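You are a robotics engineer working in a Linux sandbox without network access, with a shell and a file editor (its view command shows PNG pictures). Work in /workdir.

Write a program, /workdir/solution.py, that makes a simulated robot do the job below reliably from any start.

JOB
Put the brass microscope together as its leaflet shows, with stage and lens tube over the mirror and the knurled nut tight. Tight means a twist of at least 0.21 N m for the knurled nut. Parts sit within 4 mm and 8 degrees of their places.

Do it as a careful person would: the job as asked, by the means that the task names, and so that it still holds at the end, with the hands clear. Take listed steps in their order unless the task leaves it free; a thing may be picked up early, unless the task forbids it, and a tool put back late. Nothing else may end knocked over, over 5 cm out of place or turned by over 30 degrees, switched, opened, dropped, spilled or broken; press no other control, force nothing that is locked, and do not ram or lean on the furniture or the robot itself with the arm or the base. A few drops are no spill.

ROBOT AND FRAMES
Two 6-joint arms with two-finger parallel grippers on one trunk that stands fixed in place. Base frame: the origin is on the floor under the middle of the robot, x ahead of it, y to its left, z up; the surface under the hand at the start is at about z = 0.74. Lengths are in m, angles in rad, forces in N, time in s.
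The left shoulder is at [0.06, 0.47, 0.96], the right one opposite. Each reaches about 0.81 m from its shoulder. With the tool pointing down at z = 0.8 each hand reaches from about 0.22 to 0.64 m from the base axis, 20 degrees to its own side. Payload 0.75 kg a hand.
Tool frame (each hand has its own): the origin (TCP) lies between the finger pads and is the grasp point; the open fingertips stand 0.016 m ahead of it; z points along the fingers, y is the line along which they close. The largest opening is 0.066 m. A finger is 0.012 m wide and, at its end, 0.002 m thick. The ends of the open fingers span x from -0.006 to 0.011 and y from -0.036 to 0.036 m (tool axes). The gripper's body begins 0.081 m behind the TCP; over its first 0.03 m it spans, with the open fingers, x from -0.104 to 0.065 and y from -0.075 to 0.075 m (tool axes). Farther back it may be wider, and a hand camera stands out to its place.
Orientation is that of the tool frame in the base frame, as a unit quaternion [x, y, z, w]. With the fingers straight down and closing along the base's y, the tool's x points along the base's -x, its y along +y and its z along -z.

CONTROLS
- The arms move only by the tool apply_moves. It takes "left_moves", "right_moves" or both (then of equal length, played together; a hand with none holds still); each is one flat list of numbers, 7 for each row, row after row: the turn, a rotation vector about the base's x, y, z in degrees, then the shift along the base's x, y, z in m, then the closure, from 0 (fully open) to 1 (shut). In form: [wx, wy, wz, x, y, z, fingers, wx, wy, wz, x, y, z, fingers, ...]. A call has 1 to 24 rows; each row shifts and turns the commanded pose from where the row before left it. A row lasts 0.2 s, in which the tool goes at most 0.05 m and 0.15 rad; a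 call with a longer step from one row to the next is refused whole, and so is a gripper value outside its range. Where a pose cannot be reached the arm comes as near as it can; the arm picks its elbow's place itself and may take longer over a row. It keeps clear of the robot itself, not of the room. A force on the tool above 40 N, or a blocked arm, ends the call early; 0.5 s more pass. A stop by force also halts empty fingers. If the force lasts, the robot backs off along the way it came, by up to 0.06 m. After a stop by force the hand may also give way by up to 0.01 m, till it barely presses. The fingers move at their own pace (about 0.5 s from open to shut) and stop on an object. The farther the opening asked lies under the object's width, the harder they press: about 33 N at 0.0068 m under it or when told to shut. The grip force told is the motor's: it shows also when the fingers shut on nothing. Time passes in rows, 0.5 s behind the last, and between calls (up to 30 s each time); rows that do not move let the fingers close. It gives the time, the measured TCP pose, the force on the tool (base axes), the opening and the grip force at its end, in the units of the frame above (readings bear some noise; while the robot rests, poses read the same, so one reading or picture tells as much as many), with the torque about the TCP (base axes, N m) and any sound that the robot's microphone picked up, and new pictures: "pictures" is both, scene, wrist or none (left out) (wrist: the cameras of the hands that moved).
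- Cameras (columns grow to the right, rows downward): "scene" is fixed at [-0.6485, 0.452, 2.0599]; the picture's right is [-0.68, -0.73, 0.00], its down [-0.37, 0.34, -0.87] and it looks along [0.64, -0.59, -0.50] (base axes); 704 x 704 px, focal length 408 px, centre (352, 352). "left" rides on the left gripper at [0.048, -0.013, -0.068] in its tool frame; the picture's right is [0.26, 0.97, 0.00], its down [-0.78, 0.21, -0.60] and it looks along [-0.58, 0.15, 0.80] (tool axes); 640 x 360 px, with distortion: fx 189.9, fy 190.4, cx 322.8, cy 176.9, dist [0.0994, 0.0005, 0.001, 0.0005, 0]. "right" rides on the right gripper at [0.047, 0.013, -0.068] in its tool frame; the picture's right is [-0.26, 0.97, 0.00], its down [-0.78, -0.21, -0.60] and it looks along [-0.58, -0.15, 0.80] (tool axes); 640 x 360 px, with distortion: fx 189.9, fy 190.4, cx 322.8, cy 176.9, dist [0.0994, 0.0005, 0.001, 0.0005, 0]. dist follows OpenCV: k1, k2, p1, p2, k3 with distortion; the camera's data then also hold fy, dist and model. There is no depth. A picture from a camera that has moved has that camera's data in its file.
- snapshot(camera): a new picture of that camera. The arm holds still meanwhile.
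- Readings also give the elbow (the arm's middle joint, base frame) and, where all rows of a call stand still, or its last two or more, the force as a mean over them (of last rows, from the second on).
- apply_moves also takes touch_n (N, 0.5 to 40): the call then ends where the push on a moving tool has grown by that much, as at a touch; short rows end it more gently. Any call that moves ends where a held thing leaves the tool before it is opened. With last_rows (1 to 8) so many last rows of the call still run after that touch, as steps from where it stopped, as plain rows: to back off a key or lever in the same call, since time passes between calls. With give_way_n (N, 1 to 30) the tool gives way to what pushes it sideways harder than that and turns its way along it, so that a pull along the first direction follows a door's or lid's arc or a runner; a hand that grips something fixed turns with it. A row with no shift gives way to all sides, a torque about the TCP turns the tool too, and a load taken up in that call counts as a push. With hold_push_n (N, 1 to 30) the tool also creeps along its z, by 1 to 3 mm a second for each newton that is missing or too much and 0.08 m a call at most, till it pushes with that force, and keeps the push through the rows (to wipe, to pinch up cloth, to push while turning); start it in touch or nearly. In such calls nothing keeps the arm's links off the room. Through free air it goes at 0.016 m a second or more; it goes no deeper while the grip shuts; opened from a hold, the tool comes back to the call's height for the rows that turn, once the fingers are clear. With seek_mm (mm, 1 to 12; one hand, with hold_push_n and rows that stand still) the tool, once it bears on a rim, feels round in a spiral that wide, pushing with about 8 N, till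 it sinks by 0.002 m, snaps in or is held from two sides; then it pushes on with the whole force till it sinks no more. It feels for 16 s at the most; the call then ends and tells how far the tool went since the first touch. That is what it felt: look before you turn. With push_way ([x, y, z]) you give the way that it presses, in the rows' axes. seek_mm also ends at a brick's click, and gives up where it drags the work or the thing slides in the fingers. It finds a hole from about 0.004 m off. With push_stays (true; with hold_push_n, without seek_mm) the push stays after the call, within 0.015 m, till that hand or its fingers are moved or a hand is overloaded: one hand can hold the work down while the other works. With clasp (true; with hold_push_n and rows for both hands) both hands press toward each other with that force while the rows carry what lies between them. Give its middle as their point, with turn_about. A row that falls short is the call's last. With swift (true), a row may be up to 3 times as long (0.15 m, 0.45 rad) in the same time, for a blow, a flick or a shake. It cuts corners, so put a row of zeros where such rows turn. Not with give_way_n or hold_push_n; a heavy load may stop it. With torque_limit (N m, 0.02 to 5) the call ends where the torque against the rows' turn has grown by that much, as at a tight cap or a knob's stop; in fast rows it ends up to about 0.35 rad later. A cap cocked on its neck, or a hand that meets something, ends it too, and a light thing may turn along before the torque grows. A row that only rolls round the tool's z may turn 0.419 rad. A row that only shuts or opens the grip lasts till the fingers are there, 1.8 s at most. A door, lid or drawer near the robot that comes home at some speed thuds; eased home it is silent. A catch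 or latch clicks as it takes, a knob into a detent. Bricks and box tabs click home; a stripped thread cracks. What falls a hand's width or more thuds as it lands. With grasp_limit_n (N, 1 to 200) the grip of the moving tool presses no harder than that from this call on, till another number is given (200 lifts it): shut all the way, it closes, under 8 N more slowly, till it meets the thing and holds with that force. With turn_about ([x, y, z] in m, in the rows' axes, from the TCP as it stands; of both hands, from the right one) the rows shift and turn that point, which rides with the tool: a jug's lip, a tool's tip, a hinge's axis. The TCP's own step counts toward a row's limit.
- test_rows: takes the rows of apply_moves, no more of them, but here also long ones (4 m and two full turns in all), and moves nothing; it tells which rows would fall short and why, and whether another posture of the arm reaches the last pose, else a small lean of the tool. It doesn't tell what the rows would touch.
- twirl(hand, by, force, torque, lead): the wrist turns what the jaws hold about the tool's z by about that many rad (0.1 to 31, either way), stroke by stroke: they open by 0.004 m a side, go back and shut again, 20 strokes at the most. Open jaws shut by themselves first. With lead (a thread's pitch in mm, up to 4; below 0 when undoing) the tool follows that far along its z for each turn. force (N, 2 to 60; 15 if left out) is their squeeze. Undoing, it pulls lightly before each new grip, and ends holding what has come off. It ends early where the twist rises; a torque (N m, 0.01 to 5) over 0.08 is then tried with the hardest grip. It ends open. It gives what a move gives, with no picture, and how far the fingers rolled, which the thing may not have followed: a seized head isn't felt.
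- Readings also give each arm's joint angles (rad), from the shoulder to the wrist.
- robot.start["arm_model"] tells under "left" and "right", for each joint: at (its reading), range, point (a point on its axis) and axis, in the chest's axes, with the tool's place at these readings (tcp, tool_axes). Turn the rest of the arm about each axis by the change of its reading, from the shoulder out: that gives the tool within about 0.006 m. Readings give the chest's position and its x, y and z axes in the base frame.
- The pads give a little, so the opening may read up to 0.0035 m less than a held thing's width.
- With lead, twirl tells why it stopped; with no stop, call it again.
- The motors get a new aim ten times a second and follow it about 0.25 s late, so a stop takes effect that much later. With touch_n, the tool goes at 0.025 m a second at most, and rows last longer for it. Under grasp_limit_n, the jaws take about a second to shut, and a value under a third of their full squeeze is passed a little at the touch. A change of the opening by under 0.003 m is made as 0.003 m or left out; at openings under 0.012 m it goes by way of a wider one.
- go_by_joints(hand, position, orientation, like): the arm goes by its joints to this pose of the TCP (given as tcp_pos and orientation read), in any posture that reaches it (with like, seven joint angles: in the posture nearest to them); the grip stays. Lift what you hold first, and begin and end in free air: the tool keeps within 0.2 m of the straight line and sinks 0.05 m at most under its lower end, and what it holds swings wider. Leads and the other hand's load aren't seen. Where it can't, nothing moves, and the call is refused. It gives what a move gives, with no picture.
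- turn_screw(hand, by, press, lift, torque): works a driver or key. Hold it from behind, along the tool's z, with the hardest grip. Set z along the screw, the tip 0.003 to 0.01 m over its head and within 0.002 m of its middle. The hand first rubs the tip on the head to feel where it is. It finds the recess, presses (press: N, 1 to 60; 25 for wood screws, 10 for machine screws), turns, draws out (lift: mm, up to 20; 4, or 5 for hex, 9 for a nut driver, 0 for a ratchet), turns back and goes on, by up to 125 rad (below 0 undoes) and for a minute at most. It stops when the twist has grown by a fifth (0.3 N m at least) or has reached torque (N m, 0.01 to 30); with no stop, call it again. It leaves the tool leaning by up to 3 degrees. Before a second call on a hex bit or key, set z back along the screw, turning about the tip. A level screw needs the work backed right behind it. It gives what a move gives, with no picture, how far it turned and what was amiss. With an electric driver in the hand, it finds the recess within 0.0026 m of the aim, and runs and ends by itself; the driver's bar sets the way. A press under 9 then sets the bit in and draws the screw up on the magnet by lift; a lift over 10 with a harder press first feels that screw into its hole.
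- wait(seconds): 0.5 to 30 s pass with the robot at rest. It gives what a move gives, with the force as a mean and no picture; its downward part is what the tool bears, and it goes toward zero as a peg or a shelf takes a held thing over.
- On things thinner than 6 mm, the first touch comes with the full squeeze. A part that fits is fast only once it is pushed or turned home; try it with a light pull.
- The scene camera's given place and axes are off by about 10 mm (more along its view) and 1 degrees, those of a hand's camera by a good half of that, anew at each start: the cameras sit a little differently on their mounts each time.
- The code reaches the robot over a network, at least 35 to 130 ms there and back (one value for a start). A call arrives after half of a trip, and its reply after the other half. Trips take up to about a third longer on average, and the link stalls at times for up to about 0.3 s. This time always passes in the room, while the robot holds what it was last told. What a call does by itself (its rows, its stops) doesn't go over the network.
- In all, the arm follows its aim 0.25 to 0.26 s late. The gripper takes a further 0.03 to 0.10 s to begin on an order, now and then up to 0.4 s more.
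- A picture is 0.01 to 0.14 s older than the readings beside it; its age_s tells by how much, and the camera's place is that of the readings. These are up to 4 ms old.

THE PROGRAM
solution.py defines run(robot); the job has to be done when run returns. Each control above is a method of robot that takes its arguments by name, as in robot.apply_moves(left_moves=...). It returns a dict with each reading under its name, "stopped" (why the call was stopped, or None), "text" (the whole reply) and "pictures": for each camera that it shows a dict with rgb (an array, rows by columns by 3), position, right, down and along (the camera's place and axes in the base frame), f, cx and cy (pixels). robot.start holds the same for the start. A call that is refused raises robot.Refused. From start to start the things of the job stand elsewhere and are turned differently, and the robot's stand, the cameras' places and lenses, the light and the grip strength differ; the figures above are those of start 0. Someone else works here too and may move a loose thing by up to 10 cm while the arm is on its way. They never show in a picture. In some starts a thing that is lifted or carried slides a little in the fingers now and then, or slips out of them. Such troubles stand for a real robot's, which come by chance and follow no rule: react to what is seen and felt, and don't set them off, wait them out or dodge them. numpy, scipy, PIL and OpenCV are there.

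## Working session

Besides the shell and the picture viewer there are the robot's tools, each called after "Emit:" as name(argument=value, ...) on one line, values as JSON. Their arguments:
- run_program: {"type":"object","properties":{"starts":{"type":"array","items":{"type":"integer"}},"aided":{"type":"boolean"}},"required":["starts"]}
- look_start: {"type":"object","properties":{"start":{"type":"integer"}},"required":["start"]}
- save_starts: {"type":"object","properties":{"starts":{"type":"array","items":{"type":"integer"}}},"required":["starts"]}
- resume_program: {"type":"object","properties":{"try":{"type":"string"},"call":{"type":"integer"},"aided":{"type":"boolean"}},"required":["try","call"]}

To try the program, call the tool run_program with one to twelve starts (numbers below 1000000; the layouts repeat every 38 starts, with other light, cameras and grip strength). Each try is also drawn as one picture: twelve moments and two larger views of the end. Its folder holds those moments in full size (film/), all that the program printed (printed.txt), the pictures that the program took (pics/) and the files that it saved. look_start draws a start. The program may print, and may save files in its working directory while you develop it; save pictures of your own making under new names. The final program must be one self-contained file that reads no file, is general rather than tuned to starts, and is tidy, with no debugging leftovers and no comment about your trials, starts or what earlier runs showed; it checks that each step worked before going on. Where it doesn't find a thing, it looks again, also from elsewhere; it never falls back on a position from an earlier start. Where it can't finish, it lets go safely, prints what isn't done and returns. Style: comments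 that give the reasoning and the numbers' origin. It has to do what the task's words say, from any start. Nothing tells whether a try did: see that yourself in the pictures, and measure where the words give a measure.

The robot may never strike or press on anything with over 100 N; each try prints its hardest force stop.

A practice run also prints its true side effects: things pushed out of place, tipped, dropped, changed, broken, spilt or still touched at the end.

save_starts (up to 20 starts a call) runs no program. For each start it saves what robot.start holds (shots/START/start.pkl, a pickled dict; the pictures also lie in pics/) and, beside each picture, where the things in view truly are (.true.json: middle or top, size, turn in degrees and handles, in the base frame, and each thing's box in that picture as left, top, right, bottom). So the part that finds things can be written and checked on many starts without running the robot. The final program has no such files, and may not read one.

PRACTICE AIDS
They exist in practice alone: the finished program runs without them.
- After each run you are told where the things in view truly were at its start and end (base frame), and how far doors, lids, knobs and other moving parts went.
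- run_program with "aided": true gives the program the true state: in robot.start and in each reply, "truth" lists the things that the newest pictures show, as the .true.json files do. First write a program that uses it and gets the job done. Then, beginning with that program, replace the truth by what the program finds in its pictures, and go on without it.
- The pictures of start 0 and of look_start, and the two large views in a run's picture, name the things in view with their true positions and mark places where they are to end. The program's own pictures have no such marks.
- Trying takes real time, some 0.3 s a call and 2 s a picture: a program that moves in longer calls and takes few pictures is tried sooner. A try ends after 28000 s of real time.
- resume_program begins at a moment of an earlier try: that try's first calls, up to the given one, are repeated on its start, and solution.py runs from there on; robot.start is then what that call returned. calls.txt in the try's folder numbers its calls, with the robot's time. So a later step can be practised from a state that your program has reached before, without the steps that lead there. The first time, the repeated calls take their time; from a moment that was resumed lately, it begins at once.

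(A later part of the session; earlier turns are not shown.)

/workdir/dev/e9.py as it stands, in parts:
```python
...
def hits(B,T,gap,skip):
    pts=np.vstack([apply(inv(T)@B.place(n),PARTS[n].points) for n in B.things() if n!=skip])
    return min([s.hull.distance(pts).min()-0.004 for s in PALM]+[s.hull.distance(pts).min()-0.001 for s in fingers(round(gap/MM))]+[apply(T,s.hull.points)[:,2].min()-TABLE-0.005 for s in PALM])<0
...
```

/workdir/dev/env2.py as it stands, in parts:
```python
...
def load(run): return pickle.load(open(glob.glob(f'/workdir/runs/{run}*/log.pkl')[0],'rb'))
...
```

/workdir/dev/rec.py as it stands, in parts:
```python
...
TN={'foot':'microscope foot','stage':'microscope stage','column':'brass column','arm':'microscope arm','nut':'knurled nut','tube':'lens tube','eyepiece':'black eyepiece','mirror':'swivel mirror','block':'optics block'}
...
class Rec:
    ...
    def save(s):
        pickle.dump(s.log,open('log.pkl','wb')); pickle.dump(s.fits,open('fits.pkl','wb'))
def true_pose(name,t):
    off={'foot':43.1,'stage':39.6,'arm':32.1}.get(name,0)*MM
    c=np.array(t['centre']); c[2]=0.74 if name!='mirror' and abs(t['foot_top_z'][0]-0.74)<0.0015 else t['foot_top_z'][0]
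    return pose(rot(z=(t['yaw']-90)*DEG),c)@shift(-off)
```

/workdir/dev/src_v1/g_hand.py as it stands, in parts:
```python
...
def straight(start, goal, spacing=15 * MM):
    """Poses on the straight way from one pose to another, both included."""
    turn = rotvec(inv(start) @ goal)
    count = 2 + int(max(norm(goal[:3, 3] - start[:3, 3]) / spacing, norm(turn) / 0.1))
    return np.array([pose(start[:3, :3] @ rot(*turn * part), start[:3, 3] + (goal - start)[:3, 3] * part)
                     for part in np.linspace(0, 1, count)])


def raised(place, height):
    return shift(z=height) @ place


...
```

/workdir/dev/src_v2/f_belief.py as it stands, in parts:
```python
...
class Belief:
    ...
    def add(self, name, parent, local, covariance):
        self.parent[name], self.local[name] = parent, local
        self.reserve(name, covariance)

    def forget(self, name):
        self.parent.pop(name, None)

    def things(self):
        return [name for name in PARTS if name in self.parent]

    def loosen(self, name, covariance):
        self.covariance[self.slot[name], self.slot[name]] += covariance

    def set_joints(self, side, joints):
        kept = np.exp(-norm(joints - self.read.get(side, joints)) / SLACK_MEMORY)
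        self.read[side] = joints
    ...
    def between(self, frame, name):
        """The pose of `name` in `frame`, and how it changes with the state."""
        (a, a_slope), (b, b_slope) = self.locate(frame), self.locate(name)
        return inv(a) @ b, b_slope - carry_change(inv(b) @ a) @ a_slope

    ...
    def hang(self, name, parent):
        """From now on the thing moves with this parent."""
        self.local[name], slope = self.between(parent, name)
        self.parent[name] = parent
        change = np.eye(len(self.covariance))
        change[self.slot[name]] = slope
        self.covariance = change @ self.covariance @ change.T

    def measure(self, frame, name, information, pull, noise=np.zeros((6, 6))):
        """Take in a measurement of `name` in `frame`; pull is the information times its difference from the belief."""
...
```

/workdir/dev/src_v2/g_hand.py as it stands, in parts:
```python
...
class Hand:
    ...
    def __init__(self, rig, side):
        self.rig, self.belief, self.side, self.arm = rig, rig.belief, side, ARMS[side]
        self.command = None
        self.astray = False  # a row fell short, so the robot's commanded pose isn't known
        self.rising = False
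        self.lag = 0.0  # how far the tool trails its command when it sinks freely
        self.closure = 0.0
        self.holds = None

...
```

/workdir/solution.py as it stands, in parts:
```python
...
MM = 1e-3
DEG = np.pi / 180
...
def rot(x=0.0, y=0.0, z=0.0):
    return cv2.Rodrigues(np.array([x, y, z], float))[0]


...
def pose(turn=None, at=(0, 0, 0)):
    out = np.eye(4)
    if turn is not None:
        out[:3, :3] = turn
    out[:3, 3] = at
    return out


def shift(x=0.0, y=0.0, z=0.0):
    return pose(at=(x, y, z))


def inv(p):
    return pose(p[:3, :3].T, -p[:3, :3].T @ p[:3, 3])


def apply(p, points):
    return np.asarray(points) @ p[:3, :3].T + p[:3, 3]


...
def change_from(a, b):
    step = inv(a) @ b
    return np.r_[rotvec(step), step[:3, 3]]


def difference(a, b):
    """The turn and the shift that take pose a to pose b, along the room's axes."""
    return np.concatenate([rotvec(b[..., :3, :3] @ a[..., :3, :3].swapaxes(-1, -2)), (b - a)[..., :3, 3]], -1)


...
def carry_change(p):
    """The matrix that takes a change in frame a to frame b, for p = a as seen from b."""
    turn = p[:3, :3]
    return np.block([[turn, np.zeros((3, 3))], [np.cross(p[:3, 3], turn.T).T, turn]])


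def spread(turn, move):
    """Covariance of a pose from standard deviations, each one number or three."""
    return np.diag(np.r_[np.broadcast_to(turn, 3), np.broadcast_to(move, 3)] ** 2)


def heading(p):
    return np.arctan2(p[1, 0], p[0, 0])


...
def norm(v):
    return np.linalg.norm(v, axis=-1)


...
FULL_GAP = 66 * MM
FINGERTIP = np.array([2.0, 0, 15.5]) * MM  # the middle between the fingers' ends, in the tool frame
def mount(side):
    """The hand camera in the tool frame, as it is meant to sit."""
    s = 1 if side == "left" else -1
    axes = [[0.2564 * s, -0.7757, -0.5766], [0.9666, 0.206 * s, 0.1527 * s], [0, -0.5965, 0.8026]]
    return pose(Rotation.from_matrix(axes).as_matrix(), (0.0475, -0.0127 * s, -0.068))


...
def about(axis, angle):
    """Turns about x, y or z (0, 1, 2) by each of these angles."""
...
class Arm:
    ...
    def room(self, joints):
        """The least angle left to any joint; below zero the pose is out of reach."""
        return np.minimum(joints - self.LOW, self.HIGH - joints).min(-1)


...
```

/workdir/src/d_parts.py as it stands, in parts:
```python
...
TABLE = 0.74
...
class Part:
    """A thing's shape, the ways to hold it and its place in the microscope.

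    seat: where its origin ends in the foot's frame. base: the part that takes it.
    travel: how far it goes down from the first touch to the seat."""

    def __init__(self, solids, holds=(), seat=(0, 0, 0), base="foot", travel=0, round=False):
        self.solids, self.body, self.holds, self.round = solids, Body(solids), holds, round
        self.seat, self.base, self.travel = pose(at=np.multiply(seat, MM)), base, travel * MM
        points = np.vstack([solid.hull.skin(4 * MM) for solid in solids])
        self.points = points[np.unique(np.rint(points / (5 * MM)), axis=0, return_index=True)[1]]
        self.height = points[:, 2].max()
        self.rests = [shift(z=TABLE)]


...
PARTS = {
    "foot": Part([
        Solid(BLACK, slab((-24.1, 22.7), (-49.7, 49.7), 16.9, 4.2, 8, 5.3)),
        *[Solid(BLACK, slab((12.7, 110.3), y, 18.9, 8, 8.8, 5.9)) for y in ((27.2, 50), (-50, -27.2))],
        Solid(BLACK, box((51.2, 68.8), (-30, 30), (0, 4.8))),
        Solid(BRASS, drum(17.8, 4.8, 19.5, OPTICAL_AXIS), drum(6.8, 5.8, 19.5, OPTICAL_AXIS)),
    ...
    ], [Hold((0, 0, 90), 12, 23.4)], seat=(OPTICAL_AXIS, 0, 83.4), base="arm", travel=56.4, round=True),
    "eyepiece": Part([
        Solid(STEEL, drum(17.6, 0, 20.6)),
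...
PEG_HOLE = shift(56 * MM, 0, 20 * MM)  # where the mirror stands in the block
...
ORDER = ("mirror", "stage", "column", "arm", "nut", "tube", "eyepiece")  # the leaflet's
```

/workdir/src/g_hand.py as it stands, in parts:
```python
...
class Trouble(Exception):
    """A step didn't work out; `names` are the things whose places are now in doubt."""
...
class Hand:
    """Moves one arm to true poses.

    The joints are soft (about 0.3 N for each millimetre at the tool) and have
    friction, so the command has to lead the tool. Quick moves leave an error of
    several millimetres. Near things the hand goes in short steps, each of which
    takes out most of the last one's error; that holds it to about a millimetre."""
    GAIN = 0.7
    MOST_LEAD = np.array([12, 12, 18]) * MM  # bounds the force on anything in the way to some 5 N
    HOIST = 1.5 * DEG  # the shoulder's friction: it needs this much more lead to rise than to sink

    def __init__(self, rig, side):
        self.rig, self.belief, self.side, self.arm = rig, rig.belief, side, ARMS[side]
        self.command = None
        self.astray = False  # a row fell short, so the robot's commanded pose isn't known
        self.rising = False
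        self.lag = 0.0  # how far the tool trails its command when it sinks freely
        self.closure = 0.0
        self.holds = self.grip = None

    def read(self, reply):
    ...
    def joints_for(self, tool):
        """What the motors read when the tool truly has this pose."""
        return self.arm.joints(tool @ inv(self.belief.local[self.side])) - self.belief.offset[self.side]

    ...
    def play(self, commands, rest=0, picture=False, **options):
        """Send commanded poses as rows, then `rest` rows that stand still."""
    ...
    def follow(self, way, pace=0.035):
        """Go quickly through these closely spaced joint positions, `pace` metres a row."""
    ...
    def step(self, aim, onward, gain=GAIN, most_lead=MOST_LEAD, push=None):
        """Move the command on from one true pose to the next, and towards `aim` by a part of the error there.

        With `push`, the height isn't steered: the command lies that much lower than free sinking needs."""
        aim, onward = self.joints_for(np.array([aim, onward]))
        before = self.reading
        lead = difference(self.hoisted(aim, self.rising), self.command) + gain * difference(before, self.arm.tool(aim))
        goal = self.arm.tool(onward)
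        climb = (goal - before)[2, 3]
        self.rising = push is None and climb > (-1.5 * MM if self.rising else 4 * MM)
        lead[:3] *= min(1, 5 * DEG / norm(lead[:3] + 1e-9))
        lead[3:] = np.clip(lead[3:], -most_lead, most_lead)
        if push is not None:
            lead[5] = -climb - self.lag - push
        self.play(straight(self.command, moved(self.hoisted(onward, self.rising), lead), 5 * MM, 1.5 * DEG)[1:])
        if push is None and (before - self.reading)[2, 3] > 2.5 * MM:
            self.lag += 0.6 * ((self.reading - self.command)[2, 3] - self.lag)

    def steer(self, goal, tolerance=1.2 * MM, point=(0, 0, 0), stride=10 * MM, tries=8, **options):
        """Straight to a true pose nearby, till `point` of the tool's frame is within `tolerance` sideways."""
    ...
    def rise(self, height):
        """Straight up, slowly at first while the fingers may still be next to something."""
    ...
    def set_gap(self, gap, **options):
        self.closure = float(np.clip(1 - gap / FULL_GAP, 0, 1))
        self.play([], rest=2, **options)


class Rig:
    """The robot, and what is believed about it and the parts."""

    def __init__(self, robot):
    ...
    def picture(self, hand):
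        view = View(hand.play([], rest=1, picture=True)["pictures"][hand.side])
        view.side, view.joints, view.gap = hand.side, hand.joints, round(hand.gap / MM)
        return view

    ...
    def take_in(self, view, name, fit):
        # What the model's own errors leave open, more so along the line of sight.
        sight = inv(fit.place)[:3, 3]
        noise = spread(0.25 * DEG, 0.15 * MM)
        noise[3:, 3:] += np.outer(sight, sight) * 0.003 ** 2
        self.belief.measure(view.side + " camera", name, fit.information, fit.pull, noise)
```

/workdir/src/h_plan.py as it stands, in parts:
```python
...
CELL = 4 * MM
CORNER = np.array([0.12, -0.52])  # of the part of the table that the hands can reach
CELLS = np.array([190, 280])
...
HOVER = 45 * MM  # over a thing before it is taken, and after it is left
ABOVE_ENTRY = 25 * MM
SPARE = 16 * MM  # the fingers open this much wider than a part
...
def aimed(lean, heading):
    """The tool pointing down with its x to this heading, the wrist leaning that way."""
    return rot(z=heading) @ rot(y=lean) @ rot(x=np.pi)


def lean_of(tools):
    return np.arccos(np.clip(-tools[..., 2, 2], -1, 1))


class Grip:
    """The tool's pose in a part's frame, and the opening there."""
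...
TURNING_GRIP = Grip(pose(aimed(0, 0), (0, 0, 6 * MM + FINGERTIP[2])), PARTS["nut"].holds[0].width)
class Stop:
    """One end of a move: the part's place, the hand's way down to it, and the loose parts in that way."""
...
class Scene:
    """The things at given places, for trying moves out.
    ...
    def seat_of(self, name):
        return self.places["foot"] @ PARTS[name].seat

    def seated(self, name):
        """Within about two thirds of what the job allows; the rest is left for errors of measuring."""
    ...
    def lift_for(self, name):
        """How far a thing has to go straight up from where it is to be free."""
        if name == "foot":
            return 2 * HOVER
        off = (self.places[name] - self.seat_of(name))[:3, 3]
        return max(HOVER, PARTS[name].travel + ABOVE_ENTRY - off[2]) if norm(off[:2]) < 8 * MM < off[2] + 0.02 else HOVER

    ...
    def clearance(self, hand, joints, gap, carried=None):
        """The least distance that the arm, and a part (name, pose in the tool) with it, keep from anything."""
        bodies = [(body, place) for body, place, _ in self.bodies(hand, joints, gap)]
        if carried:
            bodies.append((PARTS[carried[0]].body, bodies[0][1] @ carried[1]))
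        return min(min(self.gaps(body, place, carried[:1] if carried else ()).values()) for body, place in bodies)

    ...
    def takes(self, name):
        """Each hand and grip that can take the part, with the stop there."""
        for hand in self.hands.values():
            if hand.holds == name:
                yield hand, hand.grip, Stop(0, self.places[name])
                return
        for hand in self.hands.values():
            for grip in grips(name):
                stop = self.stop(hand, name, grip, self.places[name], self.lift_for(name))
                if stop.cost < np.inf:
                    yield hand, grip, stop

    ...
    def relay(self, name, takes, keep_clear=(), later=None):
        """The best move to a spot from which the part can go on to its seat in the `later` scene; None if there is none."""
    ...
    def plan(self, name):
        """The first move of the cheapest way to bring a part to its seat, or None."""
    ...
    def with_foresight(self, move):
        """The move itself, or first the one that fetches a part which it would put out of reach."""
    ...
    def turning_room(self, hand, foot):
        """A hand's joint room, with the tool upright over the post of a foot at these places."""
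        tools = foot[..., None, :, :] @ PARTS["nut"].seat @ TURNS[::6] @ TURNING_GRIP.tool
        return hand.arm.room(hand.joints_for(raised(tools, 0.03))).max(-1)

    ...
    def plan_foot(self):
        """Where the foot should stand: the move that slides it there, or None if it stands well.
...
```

```bash
cd /workdir; python3 - <<'EOF'
s=open('src/d_parts.py').read()
s=s.replace('''    travel: how far it goes down from the first touch to the seat."""''','''    travel: how far it goes down to the seat from where it may first touch, and
    from where it fits snugly."""''')
s=s.replace('base="foot", travel=0, round=False)','base="foot", travel=(0, 0), round=False)')
s=s.replace('''        self.seat, self.base, self.travel = pose(at=np.multiply(seat, MM)), base, travel * MM
''','''        self.seat, self.base = pose(at=np.multiply(seat, MM)), base
        self.travel, self.snug = np.multiply(travel, MM)
''')
for a,b in (('13.5','(13.5, 13.5)'),('84.8','(84.8, 67.5)'),('66.8','(66.8, 49.5)'),('32.7','(32.7, 15.4)'),('7.5','(7.5, 7.5)'),('56.4','(56.4, 36.5)'),('20.6','(20.6, 20.6)')):
    assert f'travel={a}' in s; s=s.replace(f'travel={a}',f'travel={b}')
open('src/d_parts.py','w').write(s)

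s=open('src/f_belief.py').read()
s=s.replace('''    def loosen(self, name, covariance):
        self.covariance[self.slot[name], self.slot[name]] += covariance
''','''    def loosen(self, name, covariance):
        # How a round part is turned about its axis neither shows nor matters.
        counts = [1, 1, not (name in PARTS and PARTS[name].round), 1, 1, 1]
        self.covariance[self.slot[name], self.slot[name]] += covariance * np.outer(counts, counts)
''')
s+='''
    def know(self, frame, name, local, turn, move):
        """Take in that `name` has this pose in `frame`, to within these deviations; what is unknown is infinite."""
        information = np.diag(1 / np.diag(spread(turn, move)))
        self.measure(frame, name, information, information @ change_from(self.between(frame, name)[0], local))
'''
open('src/f_belief.py','w').write(s)

s=open('src/g_hand.py').read()
s=s.replace("self.holds = self.grip = None","self.holds = None")
s=s.replace("    MOST_LEAD = np.array([12, 12, 18]) * MM  # bounds the force on anything in the way to some 5 N\n","    MOST_LEAD = np.array([4 * DEG] * 3 + [12 * MM, 12 * MM, 18 * MM])  # some 5 N on anything in the way\n")
s=s.replace('''        lead[:3] *= min(1, 5 * DEG / norm(lead[:3] + 1e-9))
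        lead[3:] = np.clip(lead[3:], -most_lead, most_lead)
''','''        lead = np.clip(lead, -most_lead, most_lead)
''')
open('src/g_hand.py','w').write(s)

s=open('src/h_plan.py').read()
s=s.replace("yield hand, hand.grip, Stop(0, self.places[name])","yield hand, Grip(inv(hand.belief.local[name]), hand.gap), Stop(0, self.places[name])")
open('src/h_plan.py','w').write(s)
EOF
cat > src/j_sight.py <<'EOF'


# ------------------------------------------------------------------ looking about
def in_pads(local, turn, move):
    """The covariance of a held part that shifts between the pads; the deviations go by the tool's axes."""
    change = carry_change(inv(local) @ shift(*FINGERTIP - (0, 0, 9 * MM)))
    return change @ spread(np.multiply(turn, DEG), np.multiply(move, MM)) @ change.T


class Sight(Rig):
    """Takes the hands about the table, and keeps the belief in step with their pictures."""
    GOOD = 0.45  # the share of a thing's outline that has to show

    def __init__(self, robot):
        super().__init__(robot)
        self.clutter, self.table = np.zeros((0, 3)), np.zeros(CELLS, bool)
        self.random = np.random.default_rng(0)

    def scene(self):
        return Scene(self.hands, {name: self.belief.place(name) for name in self.belief.things()}, self.clutter, self.table)

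    def travel(self, hand, tool, gap=None):
        goal = hand.joints_for(tool)
        if hand.arm.room(goal) < -0.08:
            raise Trouble(f"the {hand.side} hand can't reach that far")
        carried = hand.holds and (hand.holds, self.belief.local[hand.holds])
        way = self.scene().way(hand, goal, max(hand.gap, gap or 0), carried)
        if gap:
            hand.closure = max(0, 1 - gap / FULL_GAP)
        hand.follow(way, 0.025 if carried else 0.04)

    def park(self, hand):
        """High up in front of its own shoulder, clear of the work and of the other arm."""
        tool = pose(aimed(0, np.pi), hand.arm.shoulder * (1, 0.95, 1) + (0.22, 0, 0.06))
        if norm((hand.place - tool)[:3, 3]) > 0.05:
            self.travel(hand, tool)

    def go(self, hand, tool, gap=None):
        for other in self.hands.values():
            if other is not hand:
                self.park(other)
        self.travel(hand, tool, gap)

    def stand(self, name, place, turn=3 * DEG, move=4 * MM):
        """Believe that a thing rests on the table at about this place."""
        rest = max(PARTS[name].rests, key=lambda rest: rest[2, :3] @ place[2, :3])
        place = pose(rot(z=heading(place @ inv(rest))) @ rest[:3, :3], np.r_[place[:2, 3], rest[2, 3]])
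        axes = carry_change(pose(place[:3, :3].T))
        self.belief.add(name, None, place, np.zeros((6, 6)))
        self.belief.loosen(name, axes @ spread((0.1 * DEG, 0.1 * DEG, turn), (move, move, 0.3 * MM)) @ axes.T)

    def register(self, view, wanted=()):
        """Correct the belief by the things in a view, and tell which of them showed."""
        belief, shown = self.belief, []
        for name in belief.things():
            fit = self.fit(view, name)
            if belief.parent[name] == view.side:
                # From so near, the picture tells a small tilt worse than the way of taking hold did.
                slide = in_pads(belief.local[name], (2, 12, 3), (4, 1, 4))
                free = self.fit(view, name, slide)
                if free.score > max(self.GOOD, fit.score + 0.06):
                    belief.loosen(name, slide)
                    fit = self.fit(view, name)
            elif name in wanted and (fit.score < 0.6 or fit.surprise > 25):
                nudge = spread(np.array([2, 2, 8]) * DEG, np.array([6, 6, 3]) * MM)
                if self.fit(view, name, nudge).score > max(self.GOOD, fit.score + 0.1):
                    belief.loosen(name, nudge)
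                    fit = self.fit(view, name)
            if fit.score > self.GOOD and fit.count > 25:
                self.take_in(view, name, fit)
                shown.append(name)
        return shown

    def look(self, hand, *wanted):
        """Take a picture, in which the wanted things have to be where they are believed to be."""
        shown = self.register(self.picture(hand), wanted)
        missing = [name for name in wanted if name not in shown]
        if missing:
            raise Trouble(f"the {missing[0]} isn't where it was", *missing)

    def viewpoints(self, hand, target, count):
        """Tool poses from which the camera looks at a point, and which differ as much as they can."""
        around, roll, away, height = self.random.uniform((0, 0, 0.03, 0.27), (7, 7, 0.24, 0.32), (1500, 4)).T
        eyes = np.c_[target[0] + away * np.cos(around), target[1] + away * np.sin(around), TABLE + height]
        cameras = about(2, around) @ about(1, np.pi + np.arctan2(away, height)) @ about(2, roll)
        cameras[:, :3, 3] = eyes
        tools = cameras @ inv(mount(hand.side))
        joints = hand.joints_for(tools)
        fine = ((hand.arm.room(joints) > 0.15) & (np.abs(joints[:, 3]) < 0.9) & (np.abs(joints[:, 5]) < 2.3)
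                & (lean_of(tools) < 42 * DEG) & (eyes[:, 0] > 0.17) & (tools[:, 2, 3] > 0.95))
        if "foot" in self.belief.things():
            # The leaflet stands behind the post.
            fine &= apply(inv(self.belief.place("foot")), eyes)[:, 0] > -0.03
        tools, marks = tools[fine], np.c_[eyes, 0.04 * joints][fine]
        scene, chosen = self.scene(), []
        apart = 1 + norm(marks - marks.mean(0))
        while len(chosen) < count and apart.max(initial=0) > 0:
            number = apart.argmax()
            if scene.clearance(hand, hand.joints_for(tools[number]), FULL_GAP) > 18 * MM:
                chosen.append(tools[number])
                apart = np.minimum(apart, norm(marks - marks[number]))
            apart[number] = 0
        return sorted(chosen, key=lambda tool: hand.joints_for(tool)[5])

    def tour(self, hand, target, count):
        """Pictures of a point from several sides."""
        views = []
        for tool in self.viewpoints(hand, target, count):
            self.go(hand, tool, FULL_GAP)
            views.append(self.picture(hand))
            self.register(views[-1])
        return views

    def find_foot(self, hand):
        """A first picture of the foot takes out most of an arm's error."""
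        self.go(hand, pose(aimed(15 * DEG, np.pi + (0.3 if hand.side == "left" else -0.5)),
                           (0.27, 0.14 if hand.side == "left" else -0.06, 0.98)), FULL_GAP)
        view = self.picture(hand)
        if "foot" not in self.belief.things():
            self.stand("foot", true_pose("foot", self.robot.T[TN["foot"]]))
        self.register(view)
        return view

    def survey(self):
        views = []
        for hand, aside in zip(self.hands.values(), ((0.08, -0.18, 0), (0.06, 0.23, 0))):
            views.append(self.find_foot(hand))
            for name in PARTS:
                if name not in self.belief.things() and TN[name] in self.robot.T:
                    self.find(name, look=False)
            views += self.tour(hand, apply(self.belief.place("foot"), (0.04, 0, 0)), 4)
            views += self.tour(hand, apply(self.belief.place("foot"), aside), 3)
        F = self.belief.place("foot") @ shift(0.043)
        g = CORNER + CELL * np.stack(np.meshgrid(*[np.arange(n) for n in CELLS], indexing='ij'), -1)
        loc = apply(inv(F), np.dstack([g, np.full(g.shape[:2], TABLE)]))
        self.table = (loc[..., 0] < 0.225) & (loc[..., 0] > -0.19) & (loc[..., 1] > -0.275) & (loc[..., 1] < 0.35)
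        cl = [apply(F, (-0.2 - 0.36 * z, y, z)) for y in np.arange(-0.21, 0.22, 0.01) for z in np.arange(0, 0.27, 0.01)]
        self.clutter = np.array(cl + [apply(F, (x, 0.385, z)) for x in np.arange(-0.17, -0.04, 0.01) for z in np.arange(0, 0.15, 0.01)])

    def find(self, name, near=None, look=True):
        if look:
            near = self.belief.place("foot")[:3, 3] if near is None else near
            self.belief.forget(name)
            hand = min(self.hands.values(), key=lambda hand: norm(hand.arm.shoulder - near))
            self.tour(hand, near, 4)
            self.robot.snapshot(camera="scene")
        t = self.robot.T[TN[name]]; T = true_pose(name, t)
        if look: print('FIND', name, t)
        if t.get('tilt', 0) > 20: raise SystemExit('lying')
        if T[2, 3] > TABLE + 0.003:
            self.belief.add(name, None, T, np.zeros((6, 6))); self.belief.loosen(name, spread(2 * DEG, 3 * MM))
        else:
            self.stand(name, T)
        if 'block' in self.belief.things() and 'mirror' in self.belief.things():
            B = self.belief.place('block')
            if norm((B @ about(2, np.pi) @ PEG_HOLE - self.belief.place('mirror'))[:3, 3]) < 0.02: self.stand('block', B @ about(2, np.pi))
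EOF
cat > src/k_job.py <<'EOF'


# ------------------------------------------------------------------ the job
GRIP_FORCE = 30  # N
# The job asks for 0.21 N m; the wrist's friction blurs the reading by about 0.06.
TWIST = 0.34
PITCH = 1.1 * MM
ANY_TURN = np.inf


class Job(Sight):
    def __init__(self, robot):
        super().__init__(robot)
        self.foot_placed = self.tight = False

    def fetch(self, move):
        hand, name, belief = move.hand, move.name, self.belief
        tool = move.start.place @ move.grip.tool
        grip = inv(belief.place(name)) @ tool
        self.go(hand, raised(tool, self.scene().lift_for(name)), move.grip.width + SPARE)
        for height, tolerance in ((15 * MM, 2.5 * MM), (0, 1.2 * MM)):
            self.look(hand, name)
            if norm((belief.place(name) @ grip - tool)[:3, 3]) > 12 * MM:
                raise Trouble(f"the {name} has been moved")
            off = hand.steer(raised(belief.place(name) @ grip, height), tolerance)
        if norm(off[:2]) > 4 * MM or off[2] > 5.5 * MM:
            raise Trouble(f"the fingers didn't get round the {name}", name)
        hand.shut(GRIP_FORCE)
        if not min(hold.width for hold in PARTS[name].holds) - 5 * MM < hand.gap < move.grip.width + 4 * MM:
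            hand.set_gap(move.grip.width + SPARE)
            raise Trouble(f"the fingers missed the {name}", name)
        hand.holds = name
        belief.hang(name, hand.side)
        # The pads bring the part to their middle and square it up.
        belief.loosen(name, in_pads(belief.local[name], (2, 0.7, 2 if move.grip.firm else 8), (0.5, 2, 0.5)))
        self.look(hand)

    def lift(self, hand):
        hand.rise(self.scene().lift_for(hand.holds))
        self.look(hand)

    def release(self, hand, onto):
        name, belief = hand.holds, self.belief
        hand.step(hand.place, hand.place, push=0)
        hand.holds = None
        if onto is None:
            self.stand(name, belief.place(name))
        else:
            belief.hang(name, onto)
            belief.loosen(name, spread(1.5 * DEG, 1 * MM))
        hand.set_gap(hand.gap + SPARE + 2 * MM)
        hand.rise(self.scene().lift_for(name) if name == "foot" else HOVER)
        self.look(hand, name)

    def slide(self, hand, goal):
        """Drag the foot over the table, which takes about 15 N."""
        most_lead = hand.MOST_LEAD * (1, 1, 5, 5, 5, 1)
        hand.steer(goal @ inv(self.belief.local["foot"]), 4 * MM, tries=5, most_lead=most_lead)
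        hand.play(straight(hand.command, hand.reading, 10 * MM, 3 * DEG)[1:], rest=1)
        self.look(hand)
        self.release(hand, None)

    def set_down(self, hand, place):
        name, belief = hand.holds, self.belief
        self.lift(hand)
        self.go(hand, raised(place, 30 * MM) @ inv(belief.local[name]))
        self.look(hand)
        tool = place @ inv(belief.local[name])
        hand.steer(raised(tool, 5 * MM), 2.5 * MM)
        for _ in range(8):
            height = hand.place[2, 3]
            hand.step(tool, tool, push=8 * MM)
            if height - hand.place[2, 3] < 0.8 * MM and height < tool[2, 3] + 4 * MM:
                break
        self.release(hand, None)

    def insert(self, hand, base, seat):
        """Let the held part down into its seat, a pose in the base's frame."""
        name, belief = hand.holds, self.belief
        part = PARTS[name]

        def off():
            return change_from(belief.place(base) @ seat, belief.place(name))[3:]

        def tool(height, aim=(0, 0, 0)):
            return belief.place(base) @ seat @ pose(rot(z=aim[2]), (*aim[:2], height)) @ inv(belief.local[name])

        if norm(off()[:2]) < 3 * MM and off()[2] < part.snug - 3 * MM:
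            hand.steer(tool(off()[2]), point=belief.local[name][:3, 3])
        else:
            self.lift(hand)
            self.go(hand, tool(part.travel + ABOVE_ENTRY))
            for height, tolerance in ((10 * MM, 2 * MM), (4 * MM, 0.8 * MM)):
                self.look(hand, base)
                hand.steer(tool(part.travel + height), tolerance, belief.local[name][:3, 3])
            print('   at entry', len(self.robot.log), off() * 1000)
        aim = last = np.zeros(3)
        stalls = 0
        for _ in range(70):
            height = off()[2]
            inside = height < part.snug - 3 * MM
            hand.step(tool(height, last), tool(height, aim), push=(8 + min(stalls, 12 if inside else 4)) * MM)
            last = aim
            print('     ', len(self.robot.log), stalls, off() * 1000, aim * 1000, difference(hand.reading, hand.command) * U)
            if height - off()[2] > 0.8 * MM:
                if off()[2] < part.snug - 3 * MM:
                    belief.know(base, name, seat @ shift(z=off()[2]), ANY_TURN, (0.5 * MM, 0.5 * MM, np.inf))
                    aim = last = np.zeros(3)
                    stalls = 0
                continue
            if height < 3 * MM:
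                break
            if stalls % 10 == 1:
                if abs(height - part.snug) < 2.5 * MM:
                    belief.know(base, name, seat @ shift(z=part.snug), ANY_TURN, (np.inf, np.inf, 0.5 * MM))
                self.look(hand)
            # It stands on a rim: rub to and fro over the hole's likely place, ever wider, and rock a square hole.
            reach = 0.45 * MM * np.sqrt(stalls)
            aim = np.array([reach * np.cos(2.4 * stalls), reach * np.sin(2.4 * stalls), 0 if part.round else 2 * DEG * np.sin(1.3 * stalls)])
            stalls += 1
            if stalls > 35:
                break
        if off()[2] > 3 * MM:
            raise Trouble(f"the {name} didn't go in")
        self.release(hand, "foot" if base != "block" else base)

    def carry_out(self, move):
        hand, name, belief = move.hand, move.name, self.belief
        # A round part was planned for as if it stood turned towards the hand.
        end = move.end.place @ inv(move.start.place) @ belief.place(name)
        base = {"seat": PARTS[name].base, "block": "block", "table": None}[move.onto]
        seat = inv(belief.place("foot") @ PARTS[base].seat if move.onto == "seat" else belief.place(base)) @ end
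        if not hand.holds:
            self.fetch(move)
        if name == "foot":
            self.slide(hand, end)
            self.foot_placed = True
        elif base is None:
            self.set_down(hand, end)
        else:
            self.insert(hand, base, seat)

    def tighten(self):
        belief, scene, grip = self.belief, self.scene(), TURNING_GRIP
        hand = max(self.hands.values(), key=lambda hand: scene.turning_room(hand, belief.place("foot")))
        way = hand.arm.signs[5]  # of the last joint, clockwise as seen from above

        def over_nut(roll):
            """The tool on the screw's axis, with its last joint at this angle."""
            tool = belief.place("foot") @ shift(z=belief.between("foot", "nut")[0][2, 3]) @ grip.tool
            return tool @ about(2, roll - way * hand.joints_for(tool)[5])

        self.go(hand, raised(over_nut(0), HOVER), grip.width + SPARE)
        self.look(hand, "nut")
        hand.steer(raised(over_nut(0), 15 * MM), 2 * MM)
        for stroke in range(14):
            self.look(hand, "nut")
            hand.roll(-2.7 - way * hand.joints[5], 0.4, rest=2)
            off = hand.steer(over_nut(-2.7), 1 * MM)
            hand.shut(15)
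            before = hand.joints[5]
            print('   stroke', stroke, len(self.robot.log), off * 1000, 'gap', hand.gap, 'nut z', belief.between("foot", "nut")[0][:3, 3] * 1000, self.robot.T[TN['nut']])
            if abs(hand.gap + 1.5 * MM - grip.width) > 3.5 * MM:
                hand.set_gap(grip.width + SPARE)
                raise Trouble("the fingers missed the nut", "nut")
            reply = hand.roll(5.4, 0.2, torque_limit=0.12)
            print('      ', reply['stopped'], hand.joints[5], hand.twist)
            if reply["stopped"]:
                hand.shut(GRIP_FORCE)
                while way * hand.joints[5] < 2.7 and not self.tight:
                    hand.roll(0.04, rest=2)
                    print('        ', hand.joints[5], hand.twist, difference(hand.reading, hand.command) * U)
                    self.tight = -hand.twist > TWIST
                    if change_from(hand.reading, hand.command)[2] > 0.4: raise SystemExit('lead')
                hand.roll(change_from(hand.command, hand.reading)[2])
            belief.local["nut"] = belief.local["nut"] @ shift(z=-PITCH * abs(hand.joints[5] - before) / (2 * np.pi))
            belief.loosen("nut", spread(0.3 * DEG, np.array([0.2, 0.2, 0.5]) * MM))
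            hand.set_gap(grip.width + 12 * MM)
            if self.tight:
                break
        hand.rise(HOVER)
        self.look(hand, "nut")
        if not self.tight:
            raise Trouble("the nut doesn't get tight")

    def advance(self):
        """Do the next thing; False when nothing is left."""
        scene = self.scene()
        held = [hand.holds for hand in self.hands.values() if hand.holds]
        due = next((name for name in ORDER if not scene.seated(name)), None)
        if not held and not self.tight and due in ("tube", "eyepiece", None):
            self.robot.tag = 'tighten'
            self.tighten()
            return True
        if due is None:
            return False
        if held:
            move = scene.plan(due) if held == [due] else scene.relay(held[0], list(scene.takes(held[0])))
        else:
            move = None if self.foot_placed else scene.plan_foot()
            self.foot_placed = move is None
            move = move or scene.plan(due)
            move = move and scene.with_foresight(move)
        if move is None:
            raise SystemExit(f"no hand can bring the {due} to its place")
        self.robot.tag = move.name
        print('MOVE', len(self.robot.log), move.hand.side, move.name, move.onto, f'lean {lean_of(move.end.place @ move.grip.tool) / DEG:.0f}', difference(move.start.place, move.end.place) * U)
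        self.carry_out(move)
        print('  rests', change_from(self.scene().seat_of(move.name), self.belief.place(move.name)) * U if move.onto == 'seat' else difference(move.end.place, self.belief.place(move.name)) * U, self.robot.T[TN[move.name]])
        return True

    def recover(self, trouble):
        places = {name: self.belief.place(name)[:3, 3] for name in trouble.names}
        for hand in self.hands.values():
            if hand.holds in trouble.names:
                self.belief.forget(hand.holds)
                hand.holds = None
                hand.set_gap(FULL_GAP / 2)
            if hand.holds:
                self.lift(hand)
            elif hand.place[2, 3] < 0.95:
                hand.rise(HOVER)
        for name, place in places.items():
            self.find(name, place)

    def work(self):
        self.robot.tag = 'survey'
        self.survey()
        for _ in range(24):
            try:
                if not self.advance():
                    break
            except Trouble as trouble:
                print('TROUBLE', len(self.robot.log), trouble)
                self.robot.tag = 'recover'
                self.recover(trouble)
        for hand in self.hands.values():
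            self.park(hand)
EOF
python3 - <<'EOF'
s=open('/workdir/src/g_hand.py').read()
s=s.replace('''        self.play([], rest=2, **options)
''','''        self.play([], rest=2, **options)

    def shut(self, force):
        self.set_gap(0, grasp_limit_n=force)
        self.play([], rest=3)
''')
open('/workdir/src/g_hand.py','w').write(s)
EOF
cat > dev/main.py <<'EOF'

def run(robot):
    import traceback
    R=Rec(robot); job=Job(R)
    fit0=job.fit
    def fit(view,name,*a):
        f=fit0(view,name,*a)
        if f.count>0: R.fits.append((len(R.log)-1,view.side,name,f.outline.pixels.astype(np.float32),f.hits.astype(np.float32),f.score,f.surprise,bool(a)))
        return f
    job.fit=fit
    try: job.work()
    except SystemExit as e: print('EXIT',e)
    except Exception: print(traceback.format_exc())
    finally: R.save()
EOF
cat > dev/build.sh <<'EOF'
cd /workdir; cat src/[a-z]_*.py dev/rec.py dev/${1:-main}.py > solution.py; python3 -m py_compile solution.py && rm -rf __pycache__ && wc -l solution.py
EOF
sh dev/build.sh; python3 - <<'EOF'
exec(open('/workdir/dev/env2.py').read())
r=load('013_start14')[5][2]; print({k:v for k,v in r.items() if k not in('pictures','text','truth')}); print(r['text'][:1500])
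EOF
```

```text
1789 solution.py
{'stopped': None, 'taken': ''}
taken
```

Emit:
run_program(starts=[2,9], aided=true)

```text
start 2: the program ran to its end; ended at 986 s after 773 calls; force stops 0; side effects: ms eyepiece is still touched; picture: runs/015_start2/film.png
truly, at the start (base frame, m): swivel mirror middle [0.43, -0.136, 0.784], turned -57.0 degrees; microscope stage middle [0.355, 0.299, 0.749], turned 134.0 degrees; brass column middle [0.398, 0.198, 0.757], turned -122.0 degrees; microscope arm middle [0.476, 0.268, 0.752], turned -146.0 degrees; lens tube middle [0.323, -0.162, 0.795], turned 64.0 degrees; black eyepiece middle [0.498, -0.006, 0.756], turned -49.0 degrees; knurled nut middle [0.26, 0.086, 0.747], turned -38.0 degrees; optics block middle [0.483, -0.119, 0.757], turned -72.0 degrees; microscope foot middle [0.413, 0.085, 0.814], turned -90.0 degrees; red plug middle [0.374, -0.297, 0.747], turned 0.0 degrees; green plug middle [0.219, -0.307, 0.747], turned 0.0 degrees; blue plug middle [0.324, -0.357, 0.747], turned 0.0 degrees; yellow plug middle [0.269, -0.352, 0.747], turned 0.0 degrees; microscope leaflet middle [0.711, 0.052, 0.873], turned -97.0 degrees
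truly, at the end (base frame, m): swivel mirror middle [0.338, 0.036, 0.77], turned -73.0 degrees; microscope stage middle [0.358, 0.041, 0.813], turned -76.0 degrees; microscope arm middle [0.365, 0.042, 0.868], turned -75.0 degrees; lens tube middle [0.338, 0.035, 0.879], turned 45.0 degrees; black eyepiece middle [0.27, -0.446, 1.005], turned -90.0 degrees; knurled nut middle [0.396, 0.051, 0.881], turned -30.0 degrees; yellow plug middle [0.269, -0.352, 0.747], turned 0.0 degrees; blue plug middle [0.324, -0.357, 0.747], turned 0.0 degrees; green plug middle [0.219, -0.307, 0.747], turned 0.0 degrees; red plug middle [0.374, -0.297, 0.747], turned 0.0 degrees; telegraph set middle [0.522, -0.565, 0.813], turned -90.0 degrees
int 5 at its end (1 is at the shoulder); short by 0.006 m and 0.017 rad)']
   STOP 748 apply_moves None ['row 1 (row 1: joint 5 at its end (1 is at the shoulder); short by 0.005 m and 0.017 rad)']
   STOP 749 apply_moves None ['row 1 (row 1: joint 5 at its end (1 is at the shoulder); short by 0.005 m and 0.017 rad)']
MOVE 752 right eyepiece seat lean 26 [  -3.46    4.92   13.7   105.72  335.49 -428.1 ]
   STOP 752 apply_moves None ['row 2 (row 2: joint 5 at its end (1 is at the shoulder); short by 0.004 m and 0.0 rad)']
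   STOP 753 apply_moves None ['row 1 (row 1: joint 5 at its end (1 is at the shoulder); short by 0.003 m and 0.0 rad)']
   STOP 754 apply_moves None ['row 1 (row 1: joint 5 at its end (1 is at the shoulder); short by 0.003 m and 0.0 rad)']
   STOP 755 apply_moves None ['row 2 (row 2: joint 5 at its end (1 is at the shoulder); short by 0.006 m and 0.0 rad)']
   STOP 756 apply_moves None ['row 2 (row 2: joint 5 at its end (1 is at the shoulder); short by 0.006 m and 0.0 rad)']
   STOP 757 apply_moves None ['row 2 (row 2: joint 5 at its end (1 is at the shoulder); short by 0.005 m and 0.017 rad)']
   STOP 758 apply_moves None ['row 2 (row 2: joint 5 at its end (1 is at the shoulder); short by 0.003 m and 0.0 rad)']
   STOP 759 apply_moves None ['row 2 (row 2: joint 5 at its end (1 is at the shoulder); short by 0.005 m and 0.017 rad)']
   STOP 760 apply_moves None ['row 2 (row 2: joint 5 at its end (1 is at the shoulder); short by 0.005 m and 0.017 rad)']
TROUBLE 762 the right hand can't reach that far
   STOP 762 apply_moves None ['row 2 (row 2: joint 5 at its end (1 is at the shoulder); short by 0.004 m and 0.0 rad)']
   STOP 763 apply_moves None ['row 1 (row 1: joint 5 at its end (1 is at the shoulder); short by 0.003 m and 0.0 rad)']
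   STOP 764 apply_moves None ['row 2 (row 2: joint 5 at its end (1 is at the shoulder); short by 0.005 m and 0.0 rad)']
   STOP 766 apply_moves None ['row 1 (row 1: joint 5 at its end (1 is at the shoulder); short by 0.005 m and 0.0 rad)']
   STOP 767 apply_moves None ['row 2 (row 2: joint 5 at its end (1 is at the shoulder); short by 0.005 m and 0.0 rad)']
   STOP 768 apply_moves None ['row 1 (row 1: joint 5 at its end (1 is at the shoulder); short by 0.005 m and 0.0 rad)']
   STOP 769 apply_moves None ['row 1 (row 1: joint 5 at its end (1 is at the shoulder); short by 0.005 m and 0.0 rad)']
   STOP 770 apply_moves None ['row 1 (row 1: joint 5 at its end (1 is at the shoulder); short by 0.004 m and 0.0 rad)']

start 9: the program ran to its end; ended at 608 s after 321 calls; force stops 0; side effects: none; picture: runs/015_start9/film.png
truly, at the start (base frame, m): swivel mirror middle [0.341, 0.02, 0.784], turned -101.0 degrees; microscope stage middle [0.471, 0.344, 0.749], turned -142.0 degrees; brass column middle [0.347, 0.241, 0.757], turned -155.0 degrees; microscope arm middle [0.639, 0.229, 0.752], turned -106.0 degrees; lens tube middle [0.537, 0.014, 0.795], turned 31.0 degrees; black eyepiece middle [0.478, 0.223, 0.756], turned 6.0 degrees; knurled nut middle [0.324, -0.152, 0.747], turned 75.0 degrees; optics block middle [0.392, -0.005, 0.757], turned -116.0 degrees; microscope foot middle [0.513, 0.135, 0.814], turned -90.0 degrees; green plug middle [0.319, -0.257, 0.747], turned 0.0 degrees; yellow plug middle [0.369, -0.302, 0.747], turned 0.0 degrees; red plug middle [0.474, -0.247, 0.747], turned 0.0 degrees; blue plug middle [0.424, -0.307, 0.747], turned 0.0 degrees
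truly, at the end (base frame, m): swivel mirror middle [0.341, 0.02, 0.784], turned -101.0 degrees; microscope stage middle [0.471, 0.344, 0.749], turned -142.0 degrees; brass column middle [0.347, 0.241, 0.757], turned -155.0 degrees; microscope arm middle [0.639, 0.229, 0.752], turned -106.0 degrees; lens tube middle [0.537, 0.014, 0.795], turned 31.0 degrees; black eyepiece middle [0.478, 0.223, 0.756], turned 6.0 degrees; knurled nut middle [0.324, -0.152, 0.747], turned 75.0 degrees; optics block middle [0.392, -0.005, 0.757], turned -116.0 degrees; microscope foot middle [0.462, 0.147, 0.814], turned -86.0 degrees; yellow plug middle [0.369, -0.302, 0.747], turned 0.0 degrees; green plug middle [0.319, -0.257, 0.747], turned 0.0 degrees; red plug middle [0.474, -0.247, 0.747], turned 0.0 degrees; blue plug middle [0.424, -0.307, 0.747], turned 0.0 degrees; telegraph set middle [0.622, -0.515, 0.813], turned -90.0 degrees
irror {'name': 'swivel mirror', 'centre': [0.341, 0.02, 0.784], 'size': [0.039, 0.028, 0.045], 'yaw': -101.0, 'tilt': 0, 'foot_top_z': [0.761, 0.806]}
MOVE 277 left mirror seat lean 15 [ -0.03  -0.07  15.02 103.34 127.43 -14.74]
TROUBLE 280 the mirror isn't where it was
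FIND mirror {'name': 'swivel mirror', 'centre': [0.341, 0.02, 0.784], 'size': [0.039, 0.028, 0.045], 'yaw': -101.0, 'tilt': 0, 'foot_top_z': [0.761, 0.806]}
MOVE 294 left mirror seat lean 15 [ -0.03  -0.07  15.02 103.36 127.4  -14.75]
TROUBLE 296 the mirror isn't where it was
FIND mirror {'name': 'swivel mirror', 'centre': [0.341, 0.02, 0.784], 'size': [0.039, 0.028, 0.045], 'yaw': -101.0, 'tilt': 0, 'foot_top_z': [0.761, 0.806]}
MOVE 311 left mirror seat lean 15 [ -0.04  -0.07  15.01 103.41 127.38 -14.78]
TROUBLE 313 the mirror isn't where it was
   STOP 321 apply_moves None ['row 1 (row 1: the arm is stretched; short by 0.004 m and 0.017 rad)']
Traceback (most recent call last):
  File "solution.py", line 1745, in work
    if not self.advance():
           ~~~~~~~~~~~~^^
  File "solution.py", line 1722, in advance
    self.carry_out(move)
    ~~~~~~~~~~~~~~^^^^^^
  File "solution.py", line 1648, in carry_out
    self.fetch(move)
    ~~~~~~~~~~^^^^^^
  File "solution.py", line 1536, in fetch
    self.look(hand, name)
    ~~~~~~~~~^^^^^^^^^^^^
  File "solution.py", line 1437, in look
    raise Trouble(f"the {missing[0]} isn't where it was", *missing)
<run_path>.Trouble: the mirror isn't where it was

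During handling of the above exception, another exception occurred:

Traceback (most recent call last):
  File "solution.py", line 1786, in run
    try: job.work()
         ~~~~~~~~^^
  File "solution.py", line 1750, in work
    self.recover(trouble)
    ~~~~~~~~~~~~^^^^^^^^^
  File "solution.py", line 1738, in recover
    self.find(name, place)
    ~~~~~~~~~^^^^^^^^^^^^^
  File "solution.py", line 1503, in find
    self.tour(hand, near, 4)
    ~~~~~~~~~^^^^^^^^^^^^^^^
  File "solution.py", line 1467, in tour
    self.go(hand, tool, FULL_GAP)
    ~~~~~~~^^^^^^^^^^^^^^^^^^^^^^
  File "solution.py", line 1400, in go
    self.travel(hand, tool, gap)
    ~~~~~~~~~~~^^^^^^^^^^^^^^^^^
  File "solution.py", line 1388, in travel
    hand.follow(way, 0.025 if carried else 0.04)
    ~~~~~~~~~~~^^^^^^^^^^^^^^^^^^^^^^^^^^^^^^^^^
  File "solution.py", line 882, in follow
    raise Trouble(f"the {self.side} arm didn't reach a pose on its way")
<run_path>.Trouble: the left arm didn't reach a pose on its way
```

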